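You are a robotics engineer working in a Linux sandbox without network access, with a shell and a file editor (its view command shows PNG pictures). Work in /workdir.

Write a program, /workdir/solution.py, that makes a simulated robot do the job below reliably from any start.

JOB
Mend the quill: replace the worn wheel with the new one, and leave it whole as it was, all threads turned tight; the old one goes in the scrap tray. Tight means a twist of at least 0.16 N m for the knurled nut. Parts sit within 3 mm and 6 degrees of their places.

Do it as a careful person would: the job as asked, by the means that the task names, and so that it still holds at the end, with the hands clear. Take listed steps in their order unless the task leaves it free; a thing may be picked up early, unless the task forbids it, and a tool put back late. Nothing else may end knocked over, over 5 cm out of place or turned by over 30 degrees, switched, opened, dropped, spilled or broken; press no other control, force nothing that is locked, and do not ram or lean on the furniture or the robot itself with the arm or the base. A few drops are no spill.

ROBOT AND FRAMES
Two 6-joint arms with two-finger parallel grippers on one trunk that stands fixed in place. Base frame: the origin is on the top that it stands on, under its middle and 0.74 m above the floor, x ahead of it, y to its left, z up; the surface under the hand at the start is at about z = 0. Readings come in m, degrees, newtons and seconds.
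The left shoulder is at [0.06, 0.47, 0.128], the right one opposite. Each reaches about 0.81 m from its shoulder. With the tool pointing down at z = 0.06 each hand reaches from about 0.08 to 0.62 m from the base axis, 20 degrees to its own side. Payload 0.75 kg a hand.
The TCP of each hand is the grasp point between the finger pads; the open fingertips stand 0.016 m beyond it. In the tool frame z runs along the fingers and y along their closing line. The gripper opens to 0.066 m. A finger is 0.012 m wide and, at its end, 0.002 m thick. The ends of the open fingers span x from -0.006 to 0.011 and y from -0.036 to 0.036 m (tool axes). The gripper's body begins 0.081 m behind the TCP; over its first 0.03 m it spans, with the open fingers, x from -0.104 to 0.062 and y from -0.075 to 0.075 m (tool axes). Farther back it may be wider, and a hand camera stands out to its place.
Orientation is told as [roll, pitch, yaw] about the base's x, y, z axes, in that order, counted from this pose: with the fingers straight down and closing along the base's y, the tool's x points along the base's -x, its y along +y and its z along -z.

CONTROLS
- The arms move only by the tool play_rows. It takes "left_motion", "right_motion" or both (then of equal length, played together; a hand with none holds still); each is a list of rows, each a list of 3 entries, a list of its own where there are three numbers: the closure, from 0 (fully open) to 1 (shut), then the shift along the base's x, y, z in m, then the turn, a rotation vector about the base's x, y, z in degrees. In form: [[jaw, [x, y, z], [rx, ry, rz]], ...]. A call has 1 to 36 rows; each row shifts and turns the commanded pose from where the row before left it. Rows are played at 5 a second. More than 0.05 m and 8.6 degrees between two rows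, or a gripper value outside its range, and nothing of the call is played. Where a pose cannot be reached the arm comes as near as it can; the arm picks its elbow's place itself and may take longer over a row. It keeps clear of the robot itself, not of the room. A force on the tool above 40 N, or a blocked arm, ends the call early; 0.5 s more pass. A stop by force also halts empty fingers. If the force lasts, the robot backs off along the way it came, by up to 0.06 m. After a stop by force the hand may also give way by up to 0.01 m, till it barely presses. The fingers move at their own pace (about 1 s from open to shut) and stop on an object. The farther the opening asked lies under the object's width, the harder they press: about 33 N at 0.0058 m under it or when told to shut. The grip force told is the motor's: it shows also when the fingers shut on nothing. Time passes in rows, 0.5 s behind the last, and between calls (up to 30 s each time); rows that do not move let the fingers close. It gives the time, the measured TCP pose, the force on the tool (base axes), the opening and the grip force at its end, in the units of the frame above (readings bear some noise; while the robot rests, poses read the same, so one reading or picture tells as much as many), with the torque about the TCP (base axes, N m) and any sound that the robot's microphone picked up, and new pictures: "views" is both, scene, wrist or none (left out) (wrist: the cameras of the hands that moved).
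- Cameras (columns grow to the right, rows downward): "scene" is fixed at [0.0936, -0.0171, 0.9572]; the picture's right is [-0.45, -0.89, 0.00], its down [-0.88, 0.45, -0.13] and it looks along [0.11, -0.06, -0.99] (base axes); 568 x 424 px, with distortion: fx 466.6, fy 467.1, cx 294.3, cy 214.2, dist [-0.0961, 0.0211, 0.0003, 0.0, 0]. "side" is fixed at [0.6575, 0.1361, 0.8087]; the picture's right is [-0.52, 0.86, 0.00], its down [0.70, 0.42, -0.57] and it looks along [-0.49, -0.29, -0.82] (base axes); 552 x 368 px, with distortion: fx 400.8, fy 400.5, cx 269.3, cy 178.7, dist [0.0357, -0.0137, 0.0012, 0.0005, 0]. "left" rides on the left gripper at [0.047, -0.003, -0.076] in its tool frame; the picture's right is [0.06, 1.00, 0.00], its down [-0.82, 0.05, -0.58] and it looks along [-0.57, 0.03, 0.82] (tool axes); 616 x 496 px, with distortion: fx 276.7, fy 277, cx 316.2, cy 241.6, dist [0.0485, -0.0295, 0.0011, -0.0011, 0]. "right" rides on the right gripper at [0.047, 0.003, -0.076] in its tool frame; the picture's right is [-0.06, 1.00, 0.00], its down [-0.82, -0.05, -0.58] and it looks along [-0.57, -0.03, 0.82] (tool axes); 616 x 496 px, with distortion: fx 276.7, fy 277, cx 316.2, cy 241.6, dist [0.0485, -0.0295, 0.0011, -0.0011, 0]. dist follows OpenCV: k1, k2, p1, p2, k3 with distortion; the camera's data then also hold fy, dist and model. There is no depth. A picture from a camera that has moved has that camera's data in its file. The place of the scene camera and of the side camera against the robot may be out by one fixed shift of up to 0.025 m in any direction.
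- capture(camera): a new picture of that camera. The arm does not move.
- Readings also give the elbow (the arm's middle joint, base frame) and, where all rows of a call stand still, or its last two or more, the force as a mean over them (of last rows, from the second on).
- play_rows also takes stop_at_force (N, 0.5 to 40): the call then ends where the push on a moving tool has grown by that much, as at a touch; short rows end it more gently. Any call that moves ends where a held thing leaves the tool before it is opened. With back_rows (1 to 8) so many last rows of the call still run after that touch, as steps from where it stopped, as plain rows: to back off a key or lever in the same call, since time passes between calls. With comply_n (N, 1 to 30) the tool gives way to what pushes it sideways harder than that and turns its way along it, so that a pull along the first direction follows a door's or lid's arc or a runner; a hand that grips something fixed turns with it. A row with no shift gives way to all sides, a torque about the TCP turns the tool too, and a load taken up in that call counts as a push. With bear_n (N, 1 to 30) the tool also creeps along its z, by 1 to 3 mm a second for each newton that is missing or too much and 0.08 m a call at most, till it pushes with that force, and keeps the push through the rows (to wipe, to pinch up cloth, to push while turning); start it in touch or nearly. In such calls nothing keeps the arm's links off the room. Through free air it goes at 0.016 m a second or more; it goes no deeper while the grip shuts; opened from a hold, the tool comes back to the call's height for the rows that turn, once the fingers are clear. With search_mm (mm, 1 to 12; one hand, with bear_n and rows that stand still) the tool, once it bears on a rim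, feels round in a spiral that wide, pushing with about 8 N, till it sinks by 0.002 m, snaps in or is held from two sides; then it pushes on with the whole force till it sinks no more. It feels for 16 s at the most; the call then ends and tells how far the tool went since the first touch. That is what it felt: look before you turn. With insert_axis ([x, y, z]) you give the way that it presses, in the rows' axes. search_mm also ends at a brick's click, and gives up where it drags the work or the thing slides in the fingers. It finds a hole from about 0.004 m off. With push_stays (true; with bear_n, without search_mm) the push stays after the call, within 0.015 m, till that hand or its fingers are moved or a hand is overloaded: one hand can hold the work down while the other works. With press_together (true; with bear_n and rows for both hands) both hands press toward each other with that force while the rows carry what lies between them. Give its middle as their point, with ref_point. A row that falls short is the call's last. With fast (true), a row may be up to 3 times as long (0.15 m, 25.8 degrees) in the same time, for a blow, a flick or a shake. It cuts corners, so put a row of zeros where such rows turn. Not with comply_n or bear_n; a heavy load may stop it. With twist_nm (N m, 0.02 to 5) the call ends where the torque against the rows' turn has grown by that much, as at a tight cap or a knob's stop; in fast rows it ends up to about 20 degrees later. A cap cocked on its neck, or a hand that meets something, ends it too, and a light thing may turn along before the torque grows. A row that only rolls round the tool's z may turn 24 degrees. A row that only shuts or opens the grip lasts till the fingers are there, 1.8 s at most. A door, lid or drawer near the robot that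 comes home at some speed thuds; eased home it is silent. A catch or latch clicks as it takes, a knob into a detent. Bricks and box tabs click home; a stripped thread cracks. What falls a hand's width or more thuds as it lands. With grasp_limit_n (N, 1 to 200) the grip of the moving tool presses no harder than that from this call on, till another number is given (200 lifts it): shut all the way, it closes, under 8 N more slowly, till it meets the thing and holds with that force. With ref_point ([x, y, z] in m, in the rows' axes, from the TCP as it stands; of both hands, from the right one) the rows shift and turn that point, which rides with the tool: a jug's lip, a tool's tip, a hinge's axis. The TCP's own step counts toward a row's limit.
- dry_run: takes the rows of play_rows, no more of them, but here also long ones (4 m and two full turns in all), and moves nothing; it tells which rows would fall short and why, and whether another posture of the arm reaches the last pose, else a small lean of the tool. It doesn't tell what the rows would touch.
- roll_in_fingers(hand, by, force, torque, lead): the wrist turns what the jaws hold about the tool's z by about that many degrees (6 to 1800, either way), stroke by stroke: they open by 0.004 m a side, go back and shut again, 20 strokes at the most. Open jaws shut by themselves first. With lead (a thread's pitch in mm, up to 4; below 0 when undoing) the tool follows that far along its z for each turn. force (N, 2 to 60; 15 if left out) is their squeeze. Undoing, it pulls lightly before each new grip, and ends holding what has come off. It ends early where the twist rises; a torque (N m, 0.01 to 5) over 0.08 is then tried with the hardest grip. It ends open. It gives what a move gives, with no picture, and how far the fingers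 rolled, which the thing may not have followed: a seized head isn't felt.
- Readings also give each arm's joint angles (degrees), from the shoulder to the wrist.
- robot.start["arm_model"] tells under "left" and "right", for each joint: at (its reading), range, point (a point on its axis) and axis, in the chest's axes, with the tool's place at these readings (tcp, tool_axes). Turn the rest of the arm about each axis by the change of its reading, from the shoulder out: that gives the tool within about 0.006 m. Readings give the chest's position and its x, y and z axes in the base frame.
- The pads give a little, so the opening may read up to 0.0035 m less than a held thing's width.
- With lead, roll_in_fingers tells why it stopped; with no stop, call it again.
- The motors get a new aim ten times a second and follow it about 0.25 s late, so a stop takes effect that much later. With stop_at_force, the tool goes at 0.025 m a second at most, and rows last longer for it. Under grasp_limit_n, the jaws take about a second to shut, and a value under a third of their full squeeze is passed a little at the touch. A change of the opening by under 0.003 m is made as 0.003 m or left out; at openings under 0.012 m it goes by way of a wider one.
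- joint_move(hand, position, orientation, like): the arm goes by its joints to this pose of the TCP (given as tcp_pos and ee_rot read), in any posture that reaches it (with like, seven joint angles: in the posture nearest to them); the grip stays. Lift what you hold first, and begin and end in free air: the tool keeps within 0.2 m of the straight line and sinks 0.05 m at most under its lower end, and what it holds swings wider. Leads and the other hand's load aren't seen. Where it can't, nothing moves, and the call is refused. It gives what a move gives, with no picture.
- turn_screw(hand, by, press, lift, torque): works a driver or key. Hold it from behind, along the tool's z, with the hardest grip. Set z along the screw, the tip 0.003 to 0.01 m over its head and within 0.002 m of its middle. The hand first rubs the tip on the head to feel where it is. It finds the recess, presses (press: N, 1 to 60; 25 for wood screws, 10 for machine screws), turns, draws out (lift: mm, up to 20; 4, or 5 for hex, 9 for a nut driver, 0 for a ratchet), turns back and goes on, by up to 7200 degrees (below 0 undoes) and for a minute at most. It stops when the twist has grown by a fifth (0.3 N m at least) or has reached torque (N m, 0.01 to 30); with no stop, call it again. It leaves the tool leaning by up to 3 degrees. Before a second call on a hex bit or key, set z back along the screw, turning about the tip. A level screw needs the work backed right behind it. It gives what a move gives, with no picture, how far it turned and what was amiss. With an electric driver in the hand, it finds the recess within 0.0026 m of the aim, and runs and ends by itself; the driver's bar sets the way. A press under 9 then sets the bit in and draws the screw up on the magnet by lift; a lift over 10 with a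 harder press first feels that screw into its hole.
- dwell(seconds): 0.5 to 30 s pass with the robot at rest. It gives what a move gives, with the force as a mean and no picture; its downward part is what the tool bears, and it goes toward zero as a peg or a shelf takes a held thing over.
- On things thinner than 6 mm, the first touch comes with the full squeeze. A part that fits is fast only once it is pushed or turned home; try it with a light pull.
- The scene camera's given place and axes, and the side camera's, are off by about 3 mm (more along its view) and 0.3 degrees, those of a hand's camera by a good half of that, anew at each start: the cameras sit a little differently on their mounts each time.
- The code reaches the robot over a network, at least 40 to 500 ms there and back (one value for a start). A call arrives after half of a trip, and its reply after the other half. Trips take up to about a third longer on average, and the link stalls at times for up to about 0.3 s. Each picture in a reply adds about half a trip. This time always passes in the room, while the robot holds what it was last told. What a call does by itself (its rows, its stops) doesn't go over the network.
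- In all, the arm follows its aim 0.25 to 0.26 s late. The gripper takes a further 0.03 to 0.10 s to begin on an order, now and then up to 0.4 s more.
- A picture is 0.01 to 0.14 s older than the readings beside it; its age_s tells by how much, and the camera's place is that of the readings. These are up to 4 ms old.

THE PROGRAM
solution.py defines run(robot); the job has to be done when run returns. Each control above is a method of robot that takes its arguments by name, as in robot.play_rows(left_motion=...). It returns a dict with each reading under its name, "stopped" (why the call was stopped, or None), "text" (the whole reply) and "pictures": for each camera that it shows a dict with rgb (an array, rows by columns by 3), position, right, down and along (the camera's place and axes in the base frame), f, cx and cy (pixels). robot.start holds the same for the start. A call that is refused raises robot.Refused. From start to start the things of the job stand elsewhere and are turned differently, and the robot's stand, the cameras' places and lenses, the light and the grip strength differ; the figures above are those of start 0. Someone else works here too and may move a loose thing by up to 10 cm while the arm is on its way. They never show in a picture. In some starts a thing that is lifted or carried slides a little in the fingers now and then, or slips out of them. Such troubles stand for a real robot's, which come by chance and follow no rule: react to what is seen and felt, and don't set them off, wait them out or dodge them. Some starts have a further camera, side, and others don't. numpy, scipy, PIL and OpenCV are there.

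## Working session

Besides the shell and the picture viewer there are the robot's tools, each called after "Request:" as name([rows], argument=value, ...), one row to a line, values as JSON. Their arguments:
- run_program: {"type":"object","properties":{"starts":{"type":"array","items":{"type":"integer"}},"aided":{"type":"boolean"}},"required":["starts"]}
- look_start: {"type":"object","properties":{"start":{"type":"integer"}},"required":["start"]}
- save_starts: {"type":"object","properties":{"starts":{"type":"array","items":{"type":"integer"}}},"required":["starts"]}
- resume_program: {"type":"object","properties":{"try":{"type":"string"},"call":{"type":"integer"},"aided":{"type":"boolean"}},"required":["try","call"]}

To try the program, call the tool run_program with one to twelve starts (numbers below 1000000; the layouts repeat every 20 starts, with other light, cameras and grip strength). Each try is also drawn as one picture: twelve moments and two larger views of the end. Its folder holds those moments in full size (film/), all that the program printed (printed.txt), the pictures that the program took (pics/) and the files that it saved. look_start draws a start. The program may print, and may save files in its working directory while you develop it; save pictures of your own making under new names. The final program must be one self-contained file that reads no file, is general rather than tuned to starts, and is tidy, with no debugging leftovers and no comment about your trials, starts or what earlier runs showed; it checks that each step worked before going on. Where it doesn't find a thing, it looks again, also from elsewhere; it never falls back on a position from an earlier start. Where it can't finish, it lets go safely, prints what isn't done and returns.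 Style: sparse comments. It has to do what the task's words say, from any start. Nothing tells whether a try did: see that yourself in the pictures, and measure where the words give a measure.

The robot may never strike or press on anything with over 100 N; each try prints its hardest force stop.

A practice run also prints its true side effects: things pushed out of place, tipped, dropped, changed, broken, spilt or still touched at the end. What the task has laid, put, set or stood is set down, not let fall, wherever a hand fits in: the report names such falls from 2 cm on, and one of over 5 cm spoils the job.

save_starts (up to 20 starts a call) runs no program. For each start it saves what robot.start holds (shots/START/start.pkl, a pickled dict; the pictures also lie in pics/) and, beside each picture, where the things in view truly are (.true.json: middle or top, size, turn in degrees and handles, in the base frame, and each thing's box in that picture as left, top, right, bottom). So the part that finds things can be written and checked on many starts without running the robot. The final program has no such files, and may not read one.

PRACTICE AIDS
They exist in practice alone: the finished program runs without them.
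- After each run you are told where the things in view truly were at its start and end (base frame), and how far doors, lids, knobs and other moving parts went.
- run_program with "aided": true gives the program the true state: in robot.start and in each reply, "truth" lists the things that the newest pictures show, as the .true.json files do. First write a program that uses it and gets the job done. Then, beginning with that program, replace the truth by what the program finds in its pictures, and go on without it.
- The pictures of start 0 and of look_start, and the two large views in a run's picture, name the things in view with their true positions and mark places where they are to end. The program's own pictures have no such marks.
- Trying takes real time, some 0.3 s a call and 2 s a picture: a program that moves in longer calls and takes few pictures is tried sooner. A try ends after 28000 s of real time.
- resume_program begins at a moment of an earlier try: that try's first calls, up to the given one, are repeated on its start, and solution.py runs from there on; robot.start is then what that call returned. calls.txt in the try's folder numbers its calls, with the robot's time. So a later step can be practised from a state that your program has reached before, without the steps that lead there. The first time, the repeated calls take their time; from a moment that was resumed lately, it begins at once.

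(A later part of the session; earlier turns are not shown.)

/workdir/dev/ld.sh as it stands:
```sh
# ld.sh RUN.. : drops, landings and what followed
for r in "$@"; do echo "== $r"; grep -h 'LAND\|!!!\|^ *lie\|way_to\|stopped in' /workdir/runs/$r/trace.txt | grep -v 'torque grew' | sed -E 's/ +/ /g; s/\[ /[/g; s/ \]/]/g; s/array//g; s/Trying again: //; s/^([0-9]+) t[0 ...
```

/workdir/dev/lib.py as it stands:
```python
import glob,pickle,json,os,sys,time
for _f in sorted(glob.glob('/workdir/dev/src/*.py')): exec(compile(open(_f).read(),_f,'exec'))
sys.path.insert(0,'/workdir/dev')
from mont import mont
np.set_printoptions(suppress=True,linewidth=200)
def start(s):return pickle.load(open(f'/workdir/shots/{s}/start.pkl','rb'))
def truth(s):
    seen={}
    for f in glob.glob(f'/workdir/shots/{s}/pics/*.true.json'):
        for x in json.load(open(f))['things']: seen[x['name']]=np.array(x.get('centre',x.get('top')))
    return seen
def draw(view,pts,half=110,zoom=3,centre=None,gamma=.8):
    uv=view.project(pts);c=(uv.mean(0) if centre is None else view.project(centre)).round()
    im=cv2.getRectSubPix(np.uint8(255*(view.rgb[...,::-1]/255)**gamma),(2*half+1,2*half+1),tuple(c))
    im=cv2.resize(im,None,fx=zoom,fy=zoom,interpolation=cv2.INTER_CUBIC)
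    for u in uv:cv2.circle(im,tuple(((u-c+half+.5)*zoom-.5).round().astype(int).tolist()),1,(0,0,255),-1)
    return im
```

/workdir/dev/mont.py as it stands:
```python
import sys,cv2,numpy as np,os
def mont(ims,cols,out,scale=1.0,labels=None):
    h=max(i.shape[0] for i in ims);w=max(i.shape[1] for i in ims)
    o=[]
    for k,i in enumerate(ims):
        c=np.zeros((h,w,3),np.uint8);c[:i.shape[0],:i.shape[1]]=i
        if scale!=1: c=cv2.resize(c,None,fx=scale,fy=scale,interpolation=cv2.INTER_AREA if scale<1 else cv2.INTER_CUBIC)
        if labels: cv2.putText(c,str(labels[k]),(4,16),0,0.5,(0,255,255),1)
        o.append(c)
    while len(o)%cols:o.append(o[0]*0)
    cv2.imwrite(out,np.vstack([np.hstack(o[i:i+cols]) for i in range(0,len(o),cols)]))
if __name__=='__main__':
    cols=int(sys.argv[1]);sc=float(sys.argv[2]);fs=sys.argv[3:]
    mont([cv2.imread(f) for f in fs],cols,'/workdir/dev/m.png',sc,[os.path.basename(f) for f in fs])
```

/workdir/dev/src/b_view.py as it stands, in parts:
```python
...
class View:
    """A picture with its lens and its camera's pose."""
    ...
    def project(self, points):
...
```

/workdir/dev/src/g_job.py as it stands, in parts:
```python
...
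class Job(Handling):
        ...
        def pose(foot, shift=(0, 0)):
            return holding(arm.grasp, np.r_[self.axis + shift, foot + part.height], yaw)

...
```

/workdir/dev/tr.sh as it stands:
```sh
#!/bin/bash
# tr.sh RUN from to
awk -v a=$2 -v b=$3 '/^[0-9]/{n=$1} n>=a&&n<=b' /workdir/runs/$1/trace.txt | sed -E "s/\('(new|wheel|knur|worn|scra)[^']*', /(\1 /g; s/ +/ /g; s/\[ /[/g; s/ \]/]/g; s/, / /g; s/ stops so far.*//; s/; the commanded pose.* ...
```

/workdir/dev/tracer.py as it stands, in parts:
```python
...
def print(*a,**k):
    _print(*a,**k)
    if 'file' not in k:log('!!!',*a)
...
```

```bash
cd /workdir; bash dev/ld.sh 025_start{63,64,65,66,67,68,69,70,71,72,73,74}
```

```text
== 025_start63
 nut[-241.5 11.6 4.5] t1 1.95
LAND nut [-0.241, 0.011, 0.008]), 0, [0.0, 0.015])] call 115 W [-47. 0.] W [-65. 0.] nut[-240.6 11.9 8.4] t161 1.78 W [-94. 50.] nut[-239.5 10.2 7.7] t162 1.11 nut[-239.9 13.2 10.] t167 1.15 nut[-240.7 13.6 4.2] t1 1.90
LAND nut [-0.239, 0.013, 0.008]), 0, [0.0, 0.015])] call 342 nut[-240.7 13.6 4.5] t1 1.92 W [-104. 45.] nut[-236.9 18.8 8.2] t2 1.50 nut[-236.8 19.3 6.4] t1 1.56 W [-66. 0.] nut[-63.6 -1.6 12.3] t89 1.85
LAND nut [-0.064, -0.003, 0.016]), 90, [-0.006, 0.038])] call 423 nut[-63.8 -1.8 13.7] t90 1.80 W None W None
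!!! Stopped: the nut lies where no hand gets at it
!!! Not done: fitting the nut, tightening the nut
== 025_start64

LAND nut [0. , 0. , 0.136]), 0, [0.129, 0.144])] call 103 nut[-99.1 -0.3 3.6] t0 2.51
LAND nut [-0.098, 0. , 0.008]), 180, [0.0, 0.015])] call 145 W [-31. 0.] W [-21. 0.] nut[-98.8 -0.3 3.9] t1 2.54 W [-175. 0.] nut[-98.9 -0.1 6.4] t2 2.21 nut[-98.6 0.2 7.9] t3 2.05 nut[-84.6 -67.7 13.3] t89 1.85
LAND nut [-0.082, -0.066, 0.016]), 90, [-0.006, 0.038])] call 364 nut[-84.8 -67.7 13.7] t89 1.85 W [-176. -5.] nut[-83.2 -65.6 16.] t90 1.63 nut[-83.8 -66.5 16.9] t91 1.62 nut[-108.3 -72.1 3.6] t0 2.24
LAND nut [-0.105, -0.071, 0.008]), 0, [0.0, 0.015])] call 408 nut[-108.2 -71.9 3.6] t0 2.22 W [-54. 0.] nut[-106.9 -70.6 7.9] t3 2.19 nut[-107.7 -70.3 9.5] t3 2.18 nut[-67.1 -55.3 5.9] t0 2.44
LAND nut [-0.067, -0.055, 0.008]), 0, [0.0, 0.015])] call 451 nut[-67.2 -55.5 5.] t1 2.47 W [-149. -5.] nut[-66.8 -54.5 10.5] t1 2.12 nut[-66.6 -54. 12.4] t2 2.12 W [-76. 0.]
!!! The quill is mended and the worn wheel is in the scrap tray.
== 025_start65
 fla[-74.4 68.8 3.5] t1 2.04
LAND flange [-0.074, 0.068, 0.005]), 0, [0.0, 0.01])] call 140 W [-39. 0.] fla[-74.3 68.7 2.7] t0 2.02 W [-37. 20.] fla[-74.5 67.4 3.7] t3 1.99 fla[-74.3 67. 5.] t3 1.84 W [-24. 0.] fla[-19.5 90.1 2.8] t0 2.08
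LAND flange [-0.02 , 0.089, 0.005]), 0, [0.0, 0.01])] call 313 fla[-19.4 90. 2.3] t1 2.08 W [-89. 25.] fla[-21.2 88.8 3.7] t3 1.97 fla[-21. 87.8 4.7] t3 1.73 fla[-24.4 115.7 2.3] t0 2.17
LAND flange [-0.025, 0.114, 0.005]), 0, [0.0, 0.01])] call 357 fla[-24.3 115.7 2.8] t0 2.15 W [3. 0.] fla[-25.4 114.3 3.9] t2 2.00 fla[-25.9 114. 5.3] t3 1.83 W [-74. 0.]
!!! The quill is mended and the worn wheel is in the scrap tray.
== 025_start66
 wor[36.4 -25.6 25.5] t84 0.50 wor[33.3 37.4 32.4] t78 0.40 wor[25.6 40.3 27.8] t70 0.58 wor[-29.3 5.4 26.3] t87 0.77 wor[-31.2 1.2 32.4] t89 0.82 wor[-35. -30.3 25.9] t82 0.64 wor[13.3 -45.8 28.9] t88 0.58 wor[33.9 -31.5 26.5] t79 0.53
!!! Stopped: the worn wheel was not found
!!! Not done: putting it in the scrap tray, fitting the new wheel, fitting the flange, fitting the nut, tightening the nut
== 025_start67
 W [-32. 0.] W [-47. 0.] W [-74. 0.]
!!! the nut could not be made out nut[-143.6 17.2 13.3] t90 -0.46 nut[-195.2 -71.3 7.5] t1 2.28 W [-7. 0.] nut[-196.3 -71.3 10.3] t2 2.22 nut[-196.3 -71.1 11.] t3 2.26 nut[-172.9 -64.4 3.7] t1 2.19
LAND nut [-0.171, -0.065, 0.008]), 0, [0.0, 0.015])] call 339 nut[-173. -64.6 3.9] t1 2.17 W [-79. 0.] nut[-171.6 -64.1 8.2] t1 2.10 nut[-172.3 -63.3 10.2] t1 2.21 nut[-80.3 -21.6 3.6] t0 2.40
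LAND nut [-0.08 , -0.022, 0.008]), 0, [0.0, 0.015])] call 381 nut[-80.4 -21.5 3.6] t0 2.43 W [-28. 30.] nut[-82.7 -21.9 9.] t1 2.27 nut[-82.8 -20.9 9.6] t1 2.08 nut[-124.5 29.4 3.9] t1 2.35
LAND nut [-0.124, 0.029, 0.008]), 180, [0.0, 0.015])] call 424 nut[-124.3 29.4 3.6] t0 2.39 W [-95. 0.] nut[-124.7 30.5 4.5] t3 2.25 nut[-124.9 31.3 7.] t5 2.17 W [-74. 0.] nut[-130.9 -10.1 3.5] t0 2.46
LAND nut [-0.13 , -0.01 , 0.008]), 180, [0.0, 0.015])] call 498 nut[-131.2 -10.3 3.6] t0 2.50 W [-73. 0.] nut[-131.5 -9. 3.5] t3 2.46 nut[-132.1 -8.1 6.7] t7 2.19 nut[-131.1 -7.7 3.7] t0 2.45
LAND nut [-0.131, -0.007, 0.008]), 180, [0.0, 0.015])] call 543 nut[-131.2 -7.5 3.6] t0 2.47 W [-73. 0.] nut[-132. -6.5 4.] t2 2.42 nut[-132.1 -5.9 6.] t7 2.21 W [-74. 0.]
!!! The quill is mended and the worn wheel is in the scrap tray.
== 025_start68
 W [-41. 0.] W [-31. 0.] W [-80. 0.] nut[-111.6 -6.8 3.6] t0 2.26
LAND nut [-0.111, -0.007, 0.008]), 0, [0.0, 0.015])] call 285 nut[-111.5 -6.8 3.6] t0 2.28 W [-81. 0.] nut[-111.6 -6.3 5.5] t2 2.11 nut[-111.1 -6.5 6.9] t2 2.12 nut[-179.4 -2.7 4.5] t1 2.20
LAND nut [-0.179, -0.002, 0.008]), 0, [0.0, 0.015])] call 324 nut[-179.2 -2.6 4.3] t0 2.21 W [-46. 0.] nut[-179.6 -1.7 5.6] t2 2.17 nut[-179.9 -1.1 8.5] t2 2.12 nut[-108.5 0.3 3.6] t0 2.24
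LAND nut [-0.108, 0. , 0.008]), 0, [0.0, 0.015])] call 365 nut[-108.8 0.1 3.6] t0 2.23 W [-191. 0.] nut[-107.2 -0.2 8.2] t1 2.05 nut[-106.9 -0.6 10.3] t2 2.06 nut[-106.3 -1.4 3.5] t0 2.24
LAND nut [-0.106, -0.001, 0.008]), 0, [0.0, 0.015])] call 404 nut[-106.3 -1.4 4.] t1 2.25 W [-190. 0.] nut[-104.9 -1.9 8.4] t1 2.04 nut[-104.3 -1.7 10.] t2 2.08 nut[-69.9 7.7 3.8] t1 2.29
LAND nut [-0.07 , 0.008, 0.008]), 0, [0.0, 0.015])] call 444 nut[-69.9 7.6 3.6] t0 2.31 W [-185. -15.] nut[-68.7 6.9 7.3] t1 2.01 nut[-68.2 6.7 10.3] t2 1.97 W [-80. 0.]
!!! The quill is mended and the worn wheel is in the scrap tray.
== 025_start69
 W [-44. 0.] W [-69. 0.] fla[-40.2 109. 1.1] t0 2.16
LAND flange [-0.04 , 0.108, 0.005]), 0, [0.0, 0.01])] call 279 fla[-40.2 109.1 1.1] t0 2.15 W [-145. 0.] fla[-40.4 109.3 2.7] t2 1.99 fla[-40.3 110.3 5.2] t2 1.62 fla[-35. 92.7 1.4] t0 2.04
LAND flange [-0.035, 0.092, 0.005]), 0, [0.0, 0.01])] call 318 fla[-35.2 92.7 1.4] t0 2.04 W [-70. 20.] fla[-35. 93.5 3.7] t2 1.92 fla[-35.1 93. 4.9] t3 1.81 W [-36. 0.] fla[8.7 76.8 7.9] t18 1.82
LAND flange [0.009, 0.076, 0.011]), 20, [-0.003, 0.025])] call 385 fla[8.6 77. 7.8] t18 1.81 W [-91. 25.] fla[8.9 78.1 11.6] t20 1.80 fla[8.7 77.3 11.8] t23 1.45 fla[-8.1 159. 1.] t0 2.14
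LAND flange [-0.008, 0.158, 0.005]), 0, [0.0, 0.01])] call 428 fla[-8. 158.8 1.2] t0 2.13 W [-32. 0.] fla[-8.7 159.1 2.8] t2 1.98 fla[-8.9 159.8 4.7] t3 1.83 fla[-24.3 106. 1.2] t1 2.15
LAND flange [-0.024, 0.105, 0.005]), 180, [0.0, 0.01])] call 467 fla[-24.2 106.3 1.5] t0 2.16 W [-68. 20.] fla[-24.6 106.6 2.9] t2 2.01 fla[-24.5 106.3 4.6] t3 1.78
STOP 490 fetch.put_aside.travel.move the held thing left the t fla[-13.8 109.7 1.1] t0 2.14 fla[-13.7 109.4 1.7] t0 2.15 W [-2. 0.] fla[-14.4 109.9 3.] t3 1.98 fla[-14.6 110.2 4.9] t3 1.82 W [21. 0.]
!!! the fingers missed the nut nut[50.7 -10.5 12.] t90 0.22 nut[43.8 51.6 3.7] t180 0.09 nut[-35.2 57.1 12.1] t91 0.22 nut[-40.2 11.8 16.9] t103 0.64 nut[-41.4 3.8 15.3] t108 0.71 nut[-39.5 -13.6 13.5] t105 0.56 nut[29.6 -57.6 12.1] t89 0.24 nut[47. -48.4 12.1] t89 0.29 nut[201.8 -259.1 27.1] t108 0.58
!!! Stopped: the nut was not found
!!! Not done: fitting the nut, tightening the nut
== 025_start70

LAND nut [0. , 0. , 0.136]), 0, [0.129, 0.144])] call 88 nut[217.8 -88. 28.3] t91 0.57 nut[56.5 34. 23.7] t90 0.16 nut[45.1 53.9 3.7] t179 0.10 nut[34. 61.5 17.9] t89 0.18 nut[-45.4 14.7 13.6] t82 0.63 nut[-46.2 16.5 16.1] t75 0.64 nut[-41.3 -14.4 16.] t105 0.66 nut[-36.2 -56.5 12.1] t91 0.29 nut[38.6 -57.3 12.] t90 0.23
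!!! Stopped: the nut was not found
!!! Not done: taking the worn wheel off, putting it in the scrap tray, fitting the new wheel, fitting the flange, fitting the nut, tightening the nut
== 025_start71
 fla[85.4 82.2 1.4] t0 2.04
LAND flange [0.085, 0.081, 0.005]), 0, [0.0, 0.01])] call 135 W [-38. 0.] fla[85.3 82.1 1.7] t0 2.06 W [25. 0.] fla[84.7 81.7 2.8] t2 1.84 fla[84.4 81.7 3.9] t3 1.69 fla[83.8 79.2 2.3] t0 2.06
LAND flange [0.083, 0.078, 0.005]), 0, [0.0, 0.01])] call 272 fla[83.9 79.3 1.8] t0 2.07 W [30. 0.] fla[83. 78.7 2.8] t2 1.87 fla[82.4 78.8 4.1] t2 1.69 fla[81.1 77.2 2.1] t0 2.05
LAND flange [0.081, 0.076, 0.005]), 0, [0.0, 0.01])] call 312 fla[81.3 77.1 1.6] t0 2.07 W [39. 0.] fla[80.5 76.9 2.7] t2 1.90 fla[79.8 76.6 4.2] t3 1.73 fla[42.3 38.7 11.8] t0 1.39
LAND flange [0.042, 0.038, 0.015]), 0, [0.01, 0.02])] call 351 fla[42.5 38.7 12.1] t2 1.56 W [-104. 30.] fla[42.1 39.5 14.9] t1 1.20 fla[41.7 39. 15.4] t2 1.11 fla[43. 40.4 11.2] t1 1.44
LAND flange [0.043, 0.039, 0.015]), 0, [0.01, 0.02])] call 391 fla[43.1 40.1 10.8] t1 1.53 W [-99. 40.] fla[42.9 41.6 15.1] t0 1.11 fla[42.7 40.8 15.2] t1 1.13 W [-43. 0.] W [-202. 0.]
!!! The quill is mended and the worn wheel is in the scrap tray.
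== 025_start72
 W [-22. 0.] W [-85. 0.] W [-77. 0.] nut[-87.2 -9.1 3.6] t0 2.35
LAND nut [-0.087, -0.01 , 0.008]), 0, [0.0, 0.015])] call 302 nut[-87.5 -9.3 3.7] t0 2.35 W [-25. 30.] nut[-89.5 -8.5 8.7] t1 2.23 nut[-89.7 -8. 9.4] t1 1.98 nut[-113.9 5.8 3.5] t0 2.25
LAND nut [-0.114, 0.005, 0.008]), 0, [0.0, 0.015])] call 348 nut[-113.9 5.9 3.7] t0 2.26 W [-173. 0.] nut[-112.7 6.6 8.5] t1 2.08 nut[-136.5 -18. 9.1] t1 -0.51 nut[-95.5 -14.2 12.] t90 -0.46 nut[-194.9 43. 5.4] t0 2.18 W [-72. 0.] nut[-194.5 43.5 8.2] t1 2.05 nut[-194.5 44.2 9.7] t2 2.13 nut[-105.7 14.9 3.6] t0 2.33
LAND nut [-0.105, 0.014, 0.008]), 180, [0.0, 0.015])] call 411 nut[-106. 14.4 3.6] t180 2.35 W [-46. 50.] nut[-108.5 17. 8.6] t176 1.35 nut[-106.8 16.4 7.8] t178 1.10 nut[-133.5 81.5 3.8] t179 2.32
LAND nut fetch.put_aside.travel.move [-0.125 0.005 0.131] -> [] call 454 nut[-133.6 81.5 3.5] t0 2.36 W [-87. 0.] nut[-134.1 82.5 3.4] t3 2.35 nut[-133.9 82.9 5.1] t3 2.15 nut[-121.4 71.6 3.6] t0 2.32
LAND nut [-0.121, 0.071, 0.008]), 180, [0.0, 0.015])] call 496 nut[-121.3 71.6 3.5] t0 2.34 W [-96. 0.] nut[-121.5 73.2 4.2] t3 2.27 nut[-121.2 73.3 5.8] t5 2.14 W [-77. 0.]
!!! The quill is mended and the worn wheel is in the scrap tray.
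== 025_start73

LAND nut [0. , 0. , 0.136]), 0, [0.129, 0.144])] call 100
LAND nut [0. , 0. , 0.136]), 0, [0.129, 0.144])] call 130
LAND nut [0. , 0. , 0.136]), 0, [0.129, 0.144])] call 158 nut[-73.3 134. 3.5] t0 2.43
LAND nut remove.put_aside.travel.move [-0.07 0.01 0.189] -> [] call 197 W [-35. 0.] W [-70. 0.] nut[-73.6 134. 3.6] t0 2.41 W [-5. 0.] nut[-75.1 134.1 4.1] t3 2.42 nut[-76. 134.4 6.7] t4 2.20 nut[-93. 81.3 3.6] t0 2.49
LAND nut fetch.put_aside.travel.move [-0.123 0.046 0.09] -> [] call 402 nut[-93. 81.4 3.6] t0 2.51 W [-197. 0.] nut[-92.7 81. 5.2] t3 2.27 nut[-92.9 81. 6.2] t3 2.03
!!! The quill is mended and the worn wheel is in the scrap tray.
== 025_start74
 nut[56.8 33.3 23.5] t89 0.29 nut[43.6 50.7 3.7] t179 0.24 nut[25.1 63.7 26.2] t90 0.23 nut[-40.8 10.4 17.2] t102 0.74 nut[-40.9 5.2 13.5] t108 0.83 nut[-40.2 -14.2 14.2] t107 0.78 nut[-35. -57.3 15.6] t97 0.37 nut[42.1 -55.8 12.] t90 0.34 nut[320.4 189.8 20.2] t89 0.19
!!! Stopped: the nut was not found
!!! Not done: taking the worn wheel off, putting it in the scrap tray, fitting the new wheel, fitting the flange, fitting the nut, tightening the nut
```

```bash
cd /workdir; for r in 64 67 68 72 73; do grep truth runs/025_start$r/trace.txt | tail -1 | cut -c1-250; done; cat dev/show.py; python3 - <<'E'
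import pickle
for r in (67,68):
    S=pickle.load(open(f'/workdir/runs/025_start{r}/shots.pkl','rb'))
    print(r,[(s['n'],s['tag'].split('.')[-2] if '.' in s['tag'] else s['tag']) for s in S][-26:])
E
```

```text
   truth [('new wh', [0.315, 0.05, 0.092], 0), ('wheel ', [0.315, 0.05, 0.113], 0), ('knurle', [0.315, 0.05, 0.126], 0), ('worn w', [0.31, -0.188, 0.02], 0), ('scrap ', [0.305, -0.182, 0.013], 0)]
   truth [('new wh', [0.315, 0.05, 0.092], 0), ('wheel ', [0.315, 0.05, 0.113], 0), ('knurle', [0.315, 0.05, 0.126], 180), ('worn w', [0.305, -0.213, 0.02], 0), ('scrap ', [0.306, -0.21, 0.013], 0)]
   truth [('new wh', [0.265, 0.1, 0.092], 0), ('wheel ', [0.265, 0.1, 0.113], 0), ('knurle', [0.265, 0.1, 0.126], 0), ('worn w', [0.345, -0.151, 0.02], 0), ('scrap ', [0.347, -0.149, 0.013], 0)]
   truth [('new wh', [0.315, 0.05, 0.092], 0), ('wheel ', [0.315, 0.05, 0.113], 0), ('knurle', [0.318, 0.048, 0.163], 180), ('worn w', [0.235, -0.16, 0.02], 0), ('scrap ', [0.234, -0.158, 0.013], 0)]
   truth [('new wh', [0.265, 0.05, 0.092], 0), ('wheel ', [0.265, 0.05, 0.113], 0), ('knurle', [0.265, 0.05, 0.126], 180), ('worn w', [0.207, -0.176, 0.02], 0), ('scrap ', [0.208, -0.172, 0.013], 0)]
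from lib import *
run=sys.argv[1];ns=[int(a) for a in sys.argv[3:]];S=pickle.load(open(f'/workdir/runs/{run}/shots.pkl','rb'))
sel=[s for s in S if s['n'] in ns]
mont([s['pic']['rgb'][...,::-1] for s in sel],min(len(sel),3 if len(sel)<10 else 4),'/workdir/dev/m.png',float(sys.argv[2]),['%d %s'%(s['n'],s['tag']) for s in sel])
67 [(498, 'scene'), (502, 'fetch'), (504, 'fetch'), (506, 'fetch'), (509, 'fetch'), (511, 'fetch'), (525, 'scene'), (529, 'inspect'), (531, 'inspect'), (533, 'scene'), (537, 'recover'), (539, 'recover'), (541, 'recover'), (543, 'scene'), (547, 'fetch'), (549, 'fetch'), (551, 'fetch'), (554, 'fetch'), (556, 'fetch'), (566, 'put_aside'), (582, 'fetch'), (584, 'fetch'), (598, 'slide_on'), (616, 'inspect'), (618, 'inspect'), (694, 'inspect')]
68 [(404, 'scene'), (407, 'fetch'), (409, 'fetch'), (411, 'fetch'), (414, 'fetch'), (416, 'fetch'), (428, 'scene'), (431, 'inspect'), (433, 'inspect'), (435, 'scene'), (438, 'recover'), (440, 'recover'), (442, 'recover'), (444, 'scene'), (447, 'fetch'), (449, 'fetch'), (451, 'fetch'), (454, 'fetch'), (456, 'fetch'), (472, 'put_aside'), (483, 'fetch'), (485, 'fetch'), (498, 'slide_on'), (513, 'inspect'), (515, 'inspect'), (594, 'inspect')]
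```

View /workdir/runs/025_start74/film.png

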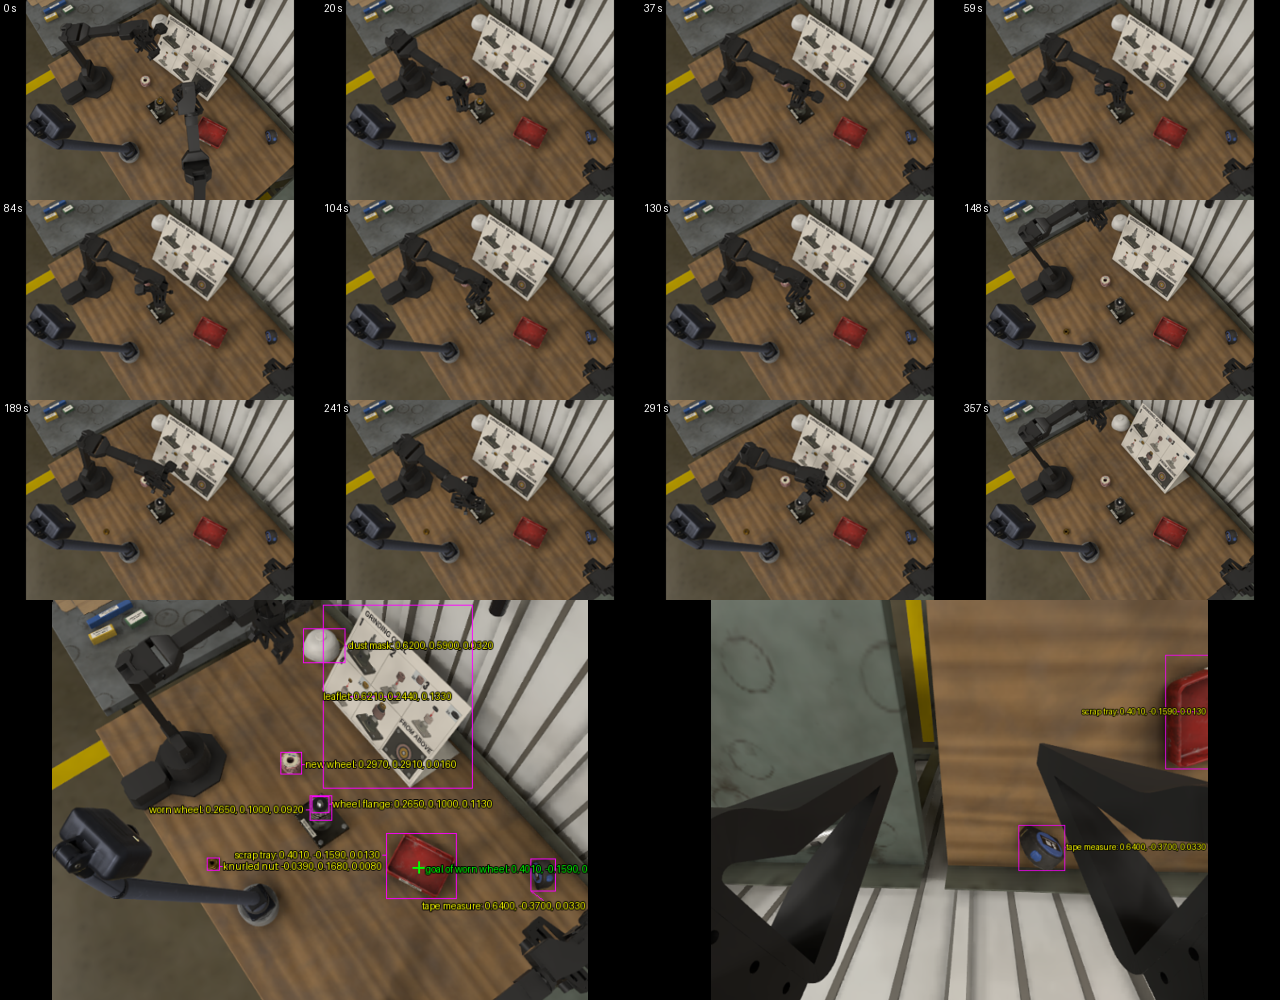

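```bash
cd /workdir/dev; cat lib.py; cat > t25.py <<'E'
from lib import *
ims=[];lab=[]
for r,ns in((67,(547,549,554,556,566,584,598)),(68,(447,449,454,456,472,485,498))):
    S=pickle.load(open(f'/workdir/runs/025_start{r}/shots.pkl','rb'))
    for s in S:
        if s['n'] in ns:
            v=View(s['pic']);v.pose=s['cam']
            t=[t for t in s['truth'] if t['name'][:4]=='knur'][0];c=np.array(t['centre'])
            q=[t for t in s['truth'] if t['name'][:4]=='new '][0]['centre'];c[:2]+=s['axis']-q[:2]
            p=v.project(c);h=int(.028/norm(c-v.pose[:3,3])*277)
            im=cv2.getRectSubPix(np.ascontiguousarray(s['pic']['rgb']),(2*h,2*h),tuple(p))
            ims.append(cv2.resize(im,(220,220),interpolation=cv2.INTER_CUBIC)[...,::-1]);lab.append('%d %d'%(s['n'],t['tilt']))
mont(ims,7,'m.png',1,lab)
E
python3 t25.py
```

```text
import glob,pickle,json,os,sys,time
for _f in sorted(glob.glob('/workdir/dev/src/*.py')): exec(compile(open(_f).read(),_f,'exec'))
sys.path.insert(0,'/workdir/dev')
from mont import mont
np.set_printoptions(suppress=True,linewidth=200)
def start(s):return pickle.load(open(f'/workdir/shots/{s}/start.pkl','rb'))
def truth(s):
    seen={}
    for f in glob.glob(f'/workdir/shots/{s}/pics/*.true.json'):
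        for x in json.load(open(f))['things']: seen[x['name']]=np.array(x.get('centre',x.get('top')))
    return seen
def draw(view,pts,half=110,zoom=3,centre=None,gamma=.8):
    uv=view.project(pts);c=(uv.mean(0) if centre is None else view.project(centre)).round()
    im=cv2.getRectSubPix(np.uint8(255*(view.rgb[...,::-1]/255)**gamma),(2*half+1,2*half+1),tuple(c))
    im=cv2.resize(im,None,fx=zoom,fy=zoom,interpolation=cv2.INTER_CUBIC)
    for u in uv:cv2.circle(im,tuple(((u-c+half+.5)*zoom-.5).round().astype(int).tolist()),1,(0,0,255),-1)
    return im
```

View /workdir/dev/m.png

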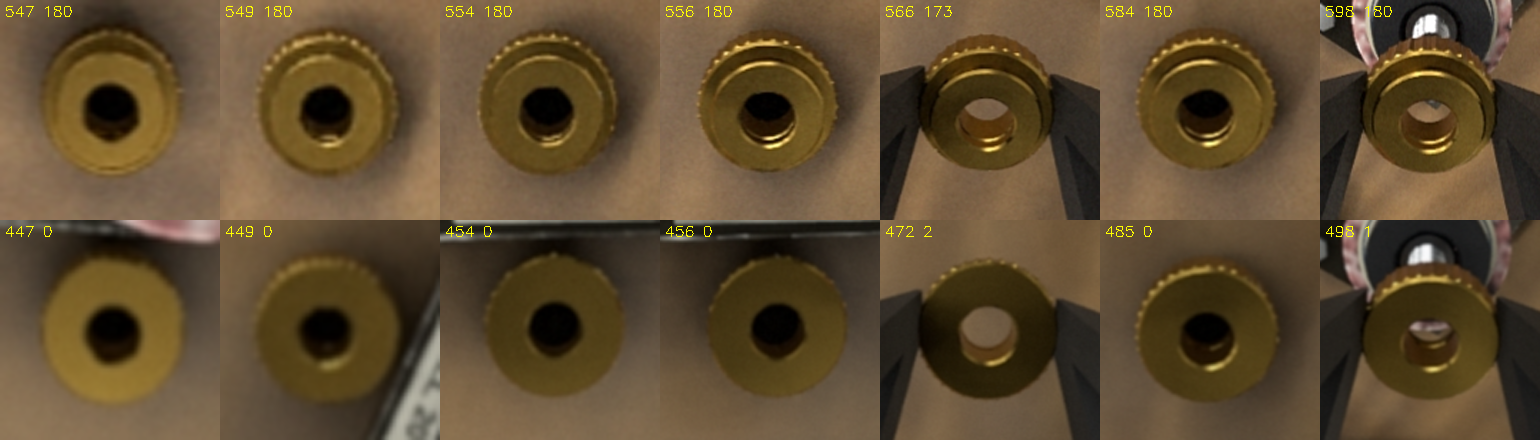

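```bash
cd /workdir; n=$(grep -B3 'fingers missed' runs/025_start69/trace.txt | grep -o '^[0-9]*' | tail -1); echo $n; bash dev/tr.sh 025_start69 $((n-20)) $((n+3)) 200; echo; grep -n 'DROP' runs/025_start68/trace.txt runs/025_start69/trace.txt runs/025_start6{4,7}/trace.txt| cut -d: -f1,3 | cut -c10-; echo; bash dev/tr.sh 025_start74 152 178 150 | grep -v truth; cat runs/025_start68/printed.txt | tail -5; ls runs/025_start68
```

```text
620
600 t903 l screw_down.grip_nut.relax tcp [0.6 -0.7 145.3] yaw -26 tilt [-0.2 0.3] F [6.9 -16.1 4.2] Tz -0.01 op 0.0441 0.0 
601 t904 l screw_down.grip_nut.grip tcp [0.5 -0.6 145.1] yaw -26 tilt [-0.2 0.3] F [6.1 -14.6 3.7] Tz 0.01 op 0.0441 0.0 
602 t906 l screw_down.grip_nut.roll_to tcp [1.9 -0.2 141.7] yaw 94 tilt [0.4 -0.7] F [6.4 -15.1 0.6] Tz 0.02 op 0.0441 0.0 
603 t906 l screw_down.grip_nut.settle tcp [-1.2 3. 146.6] yaw 95 tilt [-0.5 0.3] F [0.2 0.5 -7.] Tz -0.01 op 0.0441 0.1 
604 t907 l screw_down.grip_nut.settle tcp [0.1 1.4 150.4] yaw 95 tilt [-0.1 -0.1] F [0.9 -1.7 -4.1] Tz -0.01 op 0.0441 0.1 
605 t908 l screw_down.grip_nut.close_on.relax tcp [-0.3 0.7 150.7] yaw 95 tilt [0. -0.3] F [7.1 -13.8 2.] Tz -0.04 op 0.0441 0.0 
606 t910 l screw_down.grip_nut.close_on.grip tcp [-0.8 0.3 151.1] yaw 95 tilt [0.1 -0.4] F [3.7 -9.3 0.2] Tz -0.05 op 0.031 32.7 
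607 t910 l screw_down.lower.move tcp [-1. 0.7 150.8] yaw 95 tilt [0.4 -0.9] F [9.6 -18.5 5.1] Tz -0.05 op 0.031 33.0 
608 t912 l screw_down.lower.move tcp [-1. 0.8 151.3] yaw 95 tilt [0.3 -0.9] F [-5.1 12.5 -1.2] Tz 0.01 op 0.031 32.7 
 lower left 6.1
609 t919 l screw_down.roll_to tcp [-3.6 -2.2 154.4] yaw -225 tilt [0.7 -1.] F [0.5 -1.7 1.7] Tz 0.02 op 0.031 32.7 
610 t920 l screw_down.grip_nut.relax tcp [-3.2 -1.8 154.5] yaw -225 tilt [1. -1.] F [7.2 -12.8 3.] Tz 0.03 op 0.031 33.2 
611 t922 l screw_down.grip_nut.grip tcp [-4. -2.2 154.4] yaw -225 tilt [0.7 -1.2] F [1.8 -3.7 1.6] Tz 0.0 op 0.0441 0.0 
612 t925 l screw_down.grip_nut.roll_to tcp [-1.6 -1.1 152.] yaw 94 tilt [0.4 -1.3] F [8.4 -19.2 4.] Tz -0.05 op 0.0441 0.0 heard=thud
613 t926 l screw_down.grip_nut.settle tcp [1. 2.4 151.7] yaw 94 tilt [0.6 -0.6] F [0.7 -2.3 0.8] Tz 0.06 op 0.0441 0.2 heard=thud thud thud
614 t927 l screw_down.grip_nut.settle tcp [-0.9 3.5 145.7] yaw 94 tilt [-0. -0.3] F [2.8 -5.9 3.] Tz -0.01 op 0.0441 0.0 heard=thud
615 t928 l screw_down.grip_nut.settle tcp [-0.3 2.5 151.6] yaw 94 tilt [0.1 -0.5] F [-9.1 17.1 -5.1] Tz 0.02 op 0.0441 0.1 
616 t929 l screw_down.grip_nut.settle tcp [0.1 2. 151.3] yaw 93 tilt [0.3 -0.6] F [0.9 -2.1 5.3] Tz 0.02 op 0.0441 0.1 
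617 t930 l screw_down.grip_nut.settle tcp [0.3 1.8 146.2] yaw 93 tilt [0.1 -0.1] F [-1.3 3.9 2.] Tz -0.02 op 0.0441 0.0 
618 t931 l screw_down.grip_nut.settle tcp [-0.6 2.5 147.] yaw 94 tilt [-0.3 0.1] F [-5. 8.7 -5.5] Tz -0.02 op 0.0441 0.1 
619 t932 l screw_down.grip_nut.close_on.relax tcp [-0.9 3.4 148.3] yaw 94 tilt [-0.4 0.3] F [-5.6 13.3 -5.1] Tz 0.0 op 0.0441 0.0 
620 t933 l screw_down.grip_nut.close_on.grip tcp [-0.5 2.9 148.4] yaw 94 tilt [-0.4 0.1] F [-4.4 9.1 -0.4] Tz 0.01 op 0.0112 32.7 
!!! Trying again: the fingers missed the nut
=== checkpoint recover_nut_620 call 620
621 t936 l recover.clear_hands.grip tcp [-0.4 2.7 148.5] yaw 94 tilt [-0.4 0.1] F [2.2 -3.8 2.4] Tz 0.01 op 0.0659 0.2 
622 t937 l recover.clear_hands.lift.move tcp [-0.7 3.8 175.7] yaw 94 tilt [-0.4 0.5] F [-7.1 16.5 -6.5] Tz 0.0 op 0.0659 0.0 
623 t942 l check.inspect.travel.move tcp [-0.2 -3. 182.1] yaw -66 tilt [-1.7 2.9] F [-5. 11.8 -3.2] Tz -0.01 op 0.0659 0.1 
 travel miss [-0.17 -2.98 2.07 2.85 1.73 0.02]

start68/trace.txt:DROP nut fit_on.slide_on.travel.move [-0.047 -0.004  0.177]
start68/trace.txt:DROP nut fit_on.slide_on.travel.move [ 0.003 -0.005  0.175]
start68/trace.txt:DROP nut fit_on.slide_on.travel.move [-0.044 -0.001  0.176]
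start68/trace.txt:DROP nut fit_on.slide_on.travel.move [-0.11  -0.005  0.182]
start68/trace.txt:DROP nut fit_on.slide_on.travel.move [-0.056 -0.003  0.179]
start69/trace.txt:DROP flange fit_on.slide_on.travel.move [-0.025  0.073  0.16 ]
start69/trace.txt:DROP flange fit_on.slide_on.travel.move [-0.024  0.062  0.182]
start69/trace.txt:DROP flange fit_on.slide_on.travel.move [-0.001 -0.007  0.176]
start69/trace.txt:DROP flange fit_on.slide_on.travel.move [0.003 0.034 0.178]
start69/trace.txt:DROP flange fit_on.slide_on.travel.move [ 0.002 -0.008  0.175]
start64/trace.txt:DROP nut remove.unscrew.draw_off.move [ 0.001 -0.001  0.172]
start64/trace.txt:DROP nut remove.put_aside.travel.move [-0.073 -0.006  0.18 ]
start64/trace.txt:DROP nut fit_on.slide_on.travel.move [-0.043 -0.002  0.182]
start64/trace.txt:DROP nut fetch.put_aside.travel.move [-0.084 -0.069  0.167]
start64/trace.txt:DROP nut fit_on.slide_on.travel.move [-0.032 -0.027  0.185]
start67/trace.txt:DROP nut fit_on.slide_on.travel.move [-0.108 -0.04   0.181]
start67/trace.txt:DROP nut fit_on.slide_on.travel.move [ 0.003 -0.002  0.182]
start67/trace.txt:DROP nut fetch.put_aside.travel.move [-0.141  0.002  0.073]
start67/trace.txt:DROP nut fit_on.slide_on.travel.move [-0.092 -0.01   0.166]
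start67/trace.txt:DROP nut fetch.put_aside.travel.move [-0.14  -0.005  0.069]

152 t310 l guesses.views.travel.move tcp [-46.8 160.8 257.1] yaw -50 tilt [-0. 0.4] F [-3.7 6.6 -4.5] Tz 0.05 op 0.066 0.1 
 travel miss [0.57 0.34 -2.86 0.41 0.05 -0.34]
153 t311 l locate.guesses.views.look tcp [-47. 160.1 257.1] yaw -51 tilt [0. 0.3] F [-4.3 6.1 -5.1] Tz 0.03 op 0.066 0.0 
 notice nut False [0.]
154 t313 l guesses.views.travel.move tcp [-166.1 108.1 259.] yaw -80 tilt [0. 0.2] F [-0.9 8.2 -6.2] Tz 0.01 op 0.066 0.1 
 travel miss [-1.43 2.29 -1. 0.25 -0. 0.18]
155 t314 l locate.guesses.views.look tcp [-167.1 107.8 259.3] yaw -80 tilt [0. 0.2] F [-0.3 7.6 -6.2] Tz 0.0 op 0.066 0.1 
 notice nut False [0.]
156 t316 l guesses.views.travel.move tcp [-28.2 -31.7 255.4] yaw -65 tilt [-0.1 0.2] F [-6.6 12.2 -8.1] Tz 0.02 op 0.066 0.1 
 travel miss [2.42 -3.01 -4.63 0.22 0.07 0.28]
157 t317 l locate.guesses.views.look tcp [-27.4 -32.5 255.6] yaw -65 tilt [-0.2 0.2] F [-6.7 13.2 -8.3] Tz 0.01 op 0.066 0.1 
 notice nut False [0.]
158 t319 l guesses.views.travel.move tcp [114. 83.4 258.8] yaw -40 tilt [-0.1 0.] F [-7.6 6.7 -5.] Tz -0.03 op 0.066 0.0 
 travel miss [0.4 1.42 -1.2 0.01 0.11 0.19]
159 t320 l locate.guesses.views.look tcp [114.5 83.6 258.9] yaw -40 tilt [-0.1 0.] F [-7.6 5.7 -4.2] Tz -0.01 op 0.066 0.0 
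 notice nut True [0.58 0.343 0.015]
160 t322 l recover.locate.grip tcp [114.6 83.9 259.] yaw -40 tilt [-0. -0.1] F [-6.7 5. -2.9] Tz -0.01 op 0.066 0.1 
161 t324 l recover.locate.travel.move tcp [308.5 246.2 178.5] yaw -96 tilt [-1.4 -1.4] F [-21.2 3.7 -3.2] Tz 0.02 op 0.0658 0.1 
 travel miss [-5.97 -3.67 3.53 -1.36 1.38 -0.46]
162 t325 l recover.locate.look tcp [308.9 247.3 177.4] yaw -96 tilt [-1.6 -1.3] F [-22.3 4. -3.5] Tz 0.04 op 0.0656 0.1 
163 t329 l recover.locate.travel.move tcp [291.4 234.2 168.] yaw -15 tilt [-1.2 2.] F [15.4 -3.8 2.3] Tz -0.03 op 0.066 0.0 
 travel miss [3.5 2.44 -7. 2.04 1.22 0.28]
164 t329 l recover.locate.look tcp [291.2 234.2 167.9] yaw -15 tilt [-1.2 2.] F [20.9 -5.7 3.4] Tz -0.06 op 0.066 0.0 
165 t332 l recover.locate.travel.move tcp [299.8 202. 177.5] yaw 65 tilt [-0.6 2.2] F [-22.9 7.3 -8.5] Tz -0.03 op 0.066 0.1 
 travel miss [-1.43 -0.41 2.48 2.23 0.56 0.12]
166 t333 l recover.locate.look tcp [300. 201.9 177.6] yaw 65 tilt [-0.5 2.3] F [-21.3 8.1 -8.9] Tz -0.03 op 0.066 0.0 
 lie nut mid [320.4 189.8 20.2] axis [-1. -0.08 0.02] tilt 89 score 0.19
167 t338 l views.park.travel.move tcp [122.5 375.9 257.5] yaw 0 tilt [-1.1 -1.6] F [10.8 0.6 5.] Tz 0.01 op 0.066 0.2 
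 travel miss [0.59 0.39 7.48 -1.55 1.06 0.3]
168 t340 r guesses.views.travel.move tcp [26.1 -502.2 265.7] yaw 20 tilt [0.9 0.5] F [9.7 3.1 5.6] Tz 0.0 op 0.066 0.1 
 travel miss [-0.72 0.29 5.7 0.53 -0.87 -0.2]
169 t341 r locate.guesses.views.look tcp [25.4 -501.8 265.6] yaw 20 tilt [0.8 0.5] F [9.6 2.4 4.4] Tz -0.01 op 0.066 0.1 
 notice nut False [0.]
170 t343 r guesses.views.travel.move tcp [-46.2 -399.4 257.8] yaw 50 tilt [-0.2 -0.4] F [-4.4 -5.6 -3.5] Tz -0.04 op 0.066 0.0 
 travel miss [1.2 -2.91 -2.2 -0.45 0.24 0.]
171 t344 r locate.guesses.views.look tcp [-46.2 -398.3 258.] yaw 50 tilt [-0.1 -0.3] F [-3.1 -5.7 -2.7] Tz -0.05 op 0.066 0.0 
 notice nut False [0.]
172 t346 r guesses.views.travel.move tcp [-166.9 -340.4 259.8] yaw 79 tilt [-0.1 -0.4] F [-1. -7.8 -6.] Tz -0.03 op 0.066 0.1 
 travel miss [-2.21 1.4 -0.2 -0.39 0.07 -0.6]
173 t347 r locate.guesses.views.look tcp [-167.6 -339.8 259.9] yaw 80 tilt [-0.1 -0.4] F [-1.1 -8.2 -5.5] Tz -0.04 op 0.066 0.1 
 notice nut False [0.]
174 t349 r guesses.views.travel.move tcp [-29.3 -210. 253.2] yaw 65 tilt [-0. -0.1] F [-5.3 -13.7 -8.5] Tz 0.05 op 0.066 0.1 
 travel miss [1.3 -2.65 -6.8 -0.09 0.04 0.3]
175 t350 r locate.guesses.views.look tcp [-28.7 -208.8 253.5] yaw 65 tilt [-0. -0.1] F [-6.3 -12.9 -8.8] Tz 0.02 op 0.066 0.1 
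 notice nut False [0.]
176 t353 r guesses.views.travel.move tcp [117.6 -316.5 263.1] yaw 40 tilt [-0.2 -0.1] F [-12.3 -10. -9.2] Tz -0.01 op 0.066 0.1 
 travel miss [3.96 1.53 3.1 -0.05 0.22 0.1]
177 t354 r locate.guesses.views.look tcp [118.3 -316.8 263.2] yaw 40 tilt [-0.2 0.1] F [-11. -8.4 -8.5] Tz -0.01 op 0.066 0.1 
 notice nut False [0.]
!!! Stopped: the nut was not found
178 t357 r withdraw.park.travel.move tcp [118.7 -611.3 250.7] yaw 0 tilt [0.2 -0.2] F [4.9 0.5 4.9] Tz -0.06 op 0.066 0.1 
 travel miss [-3.2 0.2 0.7 -0.2 -0.2 0.2]
!!! Not done: taking the worn wheel off putting it in the scrap tray fitting the new wheel fitting the flange fitting the nut tightening the nut
Trying again: the nut slipped out of the fingers
Trying again: the nut slipped out of the fingers
Trying again: the nut slipped out of the fingers
Trying again: the nut slipped out of the fingers
The quill is mended and the worn wheel is in the scrap tray.
calls.txt
ck_fit_on_fla_217.pkl
ck_fit_on_new_175.pkl
ck_fit_on_nut_253.pkl
ck_fit_on_nut_285.pkl
ck_fit_on_nut_324.pkl
ck_fit_on_nut_365.pkl
ck_fit_on_nut_404.pkl
ck_fit_on_nut_444.pkl
ck_recover_nut_269.pkl
ck_recover_nut_308.pkl
ck_recover_nut_349.pkl
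ck_recover_nut_388.pkl
ck_recover_nut_428.pkl
ck_remove_fla_94.pkl
ck_remove_nut_3.pkl
ck_remove_wor_122.pkl
ck_scrap_wor_162.pkl
ck_screw_down_nut_511.pkl
ck_slide_on_fla_232.pkl
ck_slide_on_new_190.pkl
ck_slide_on_nut_266.pkl
ck_slide_on_nut_304.pkl
ck_slide_on_nut_345.pkl
ck_slide_on_nut_385.pkl
ck_slide_on_nut_424.pkl
ck_slide_on_nut_496.pkl
film
film.png
moves.pkl
pics
printed.txt
shots.pkl
solution.py
trace.txt
```

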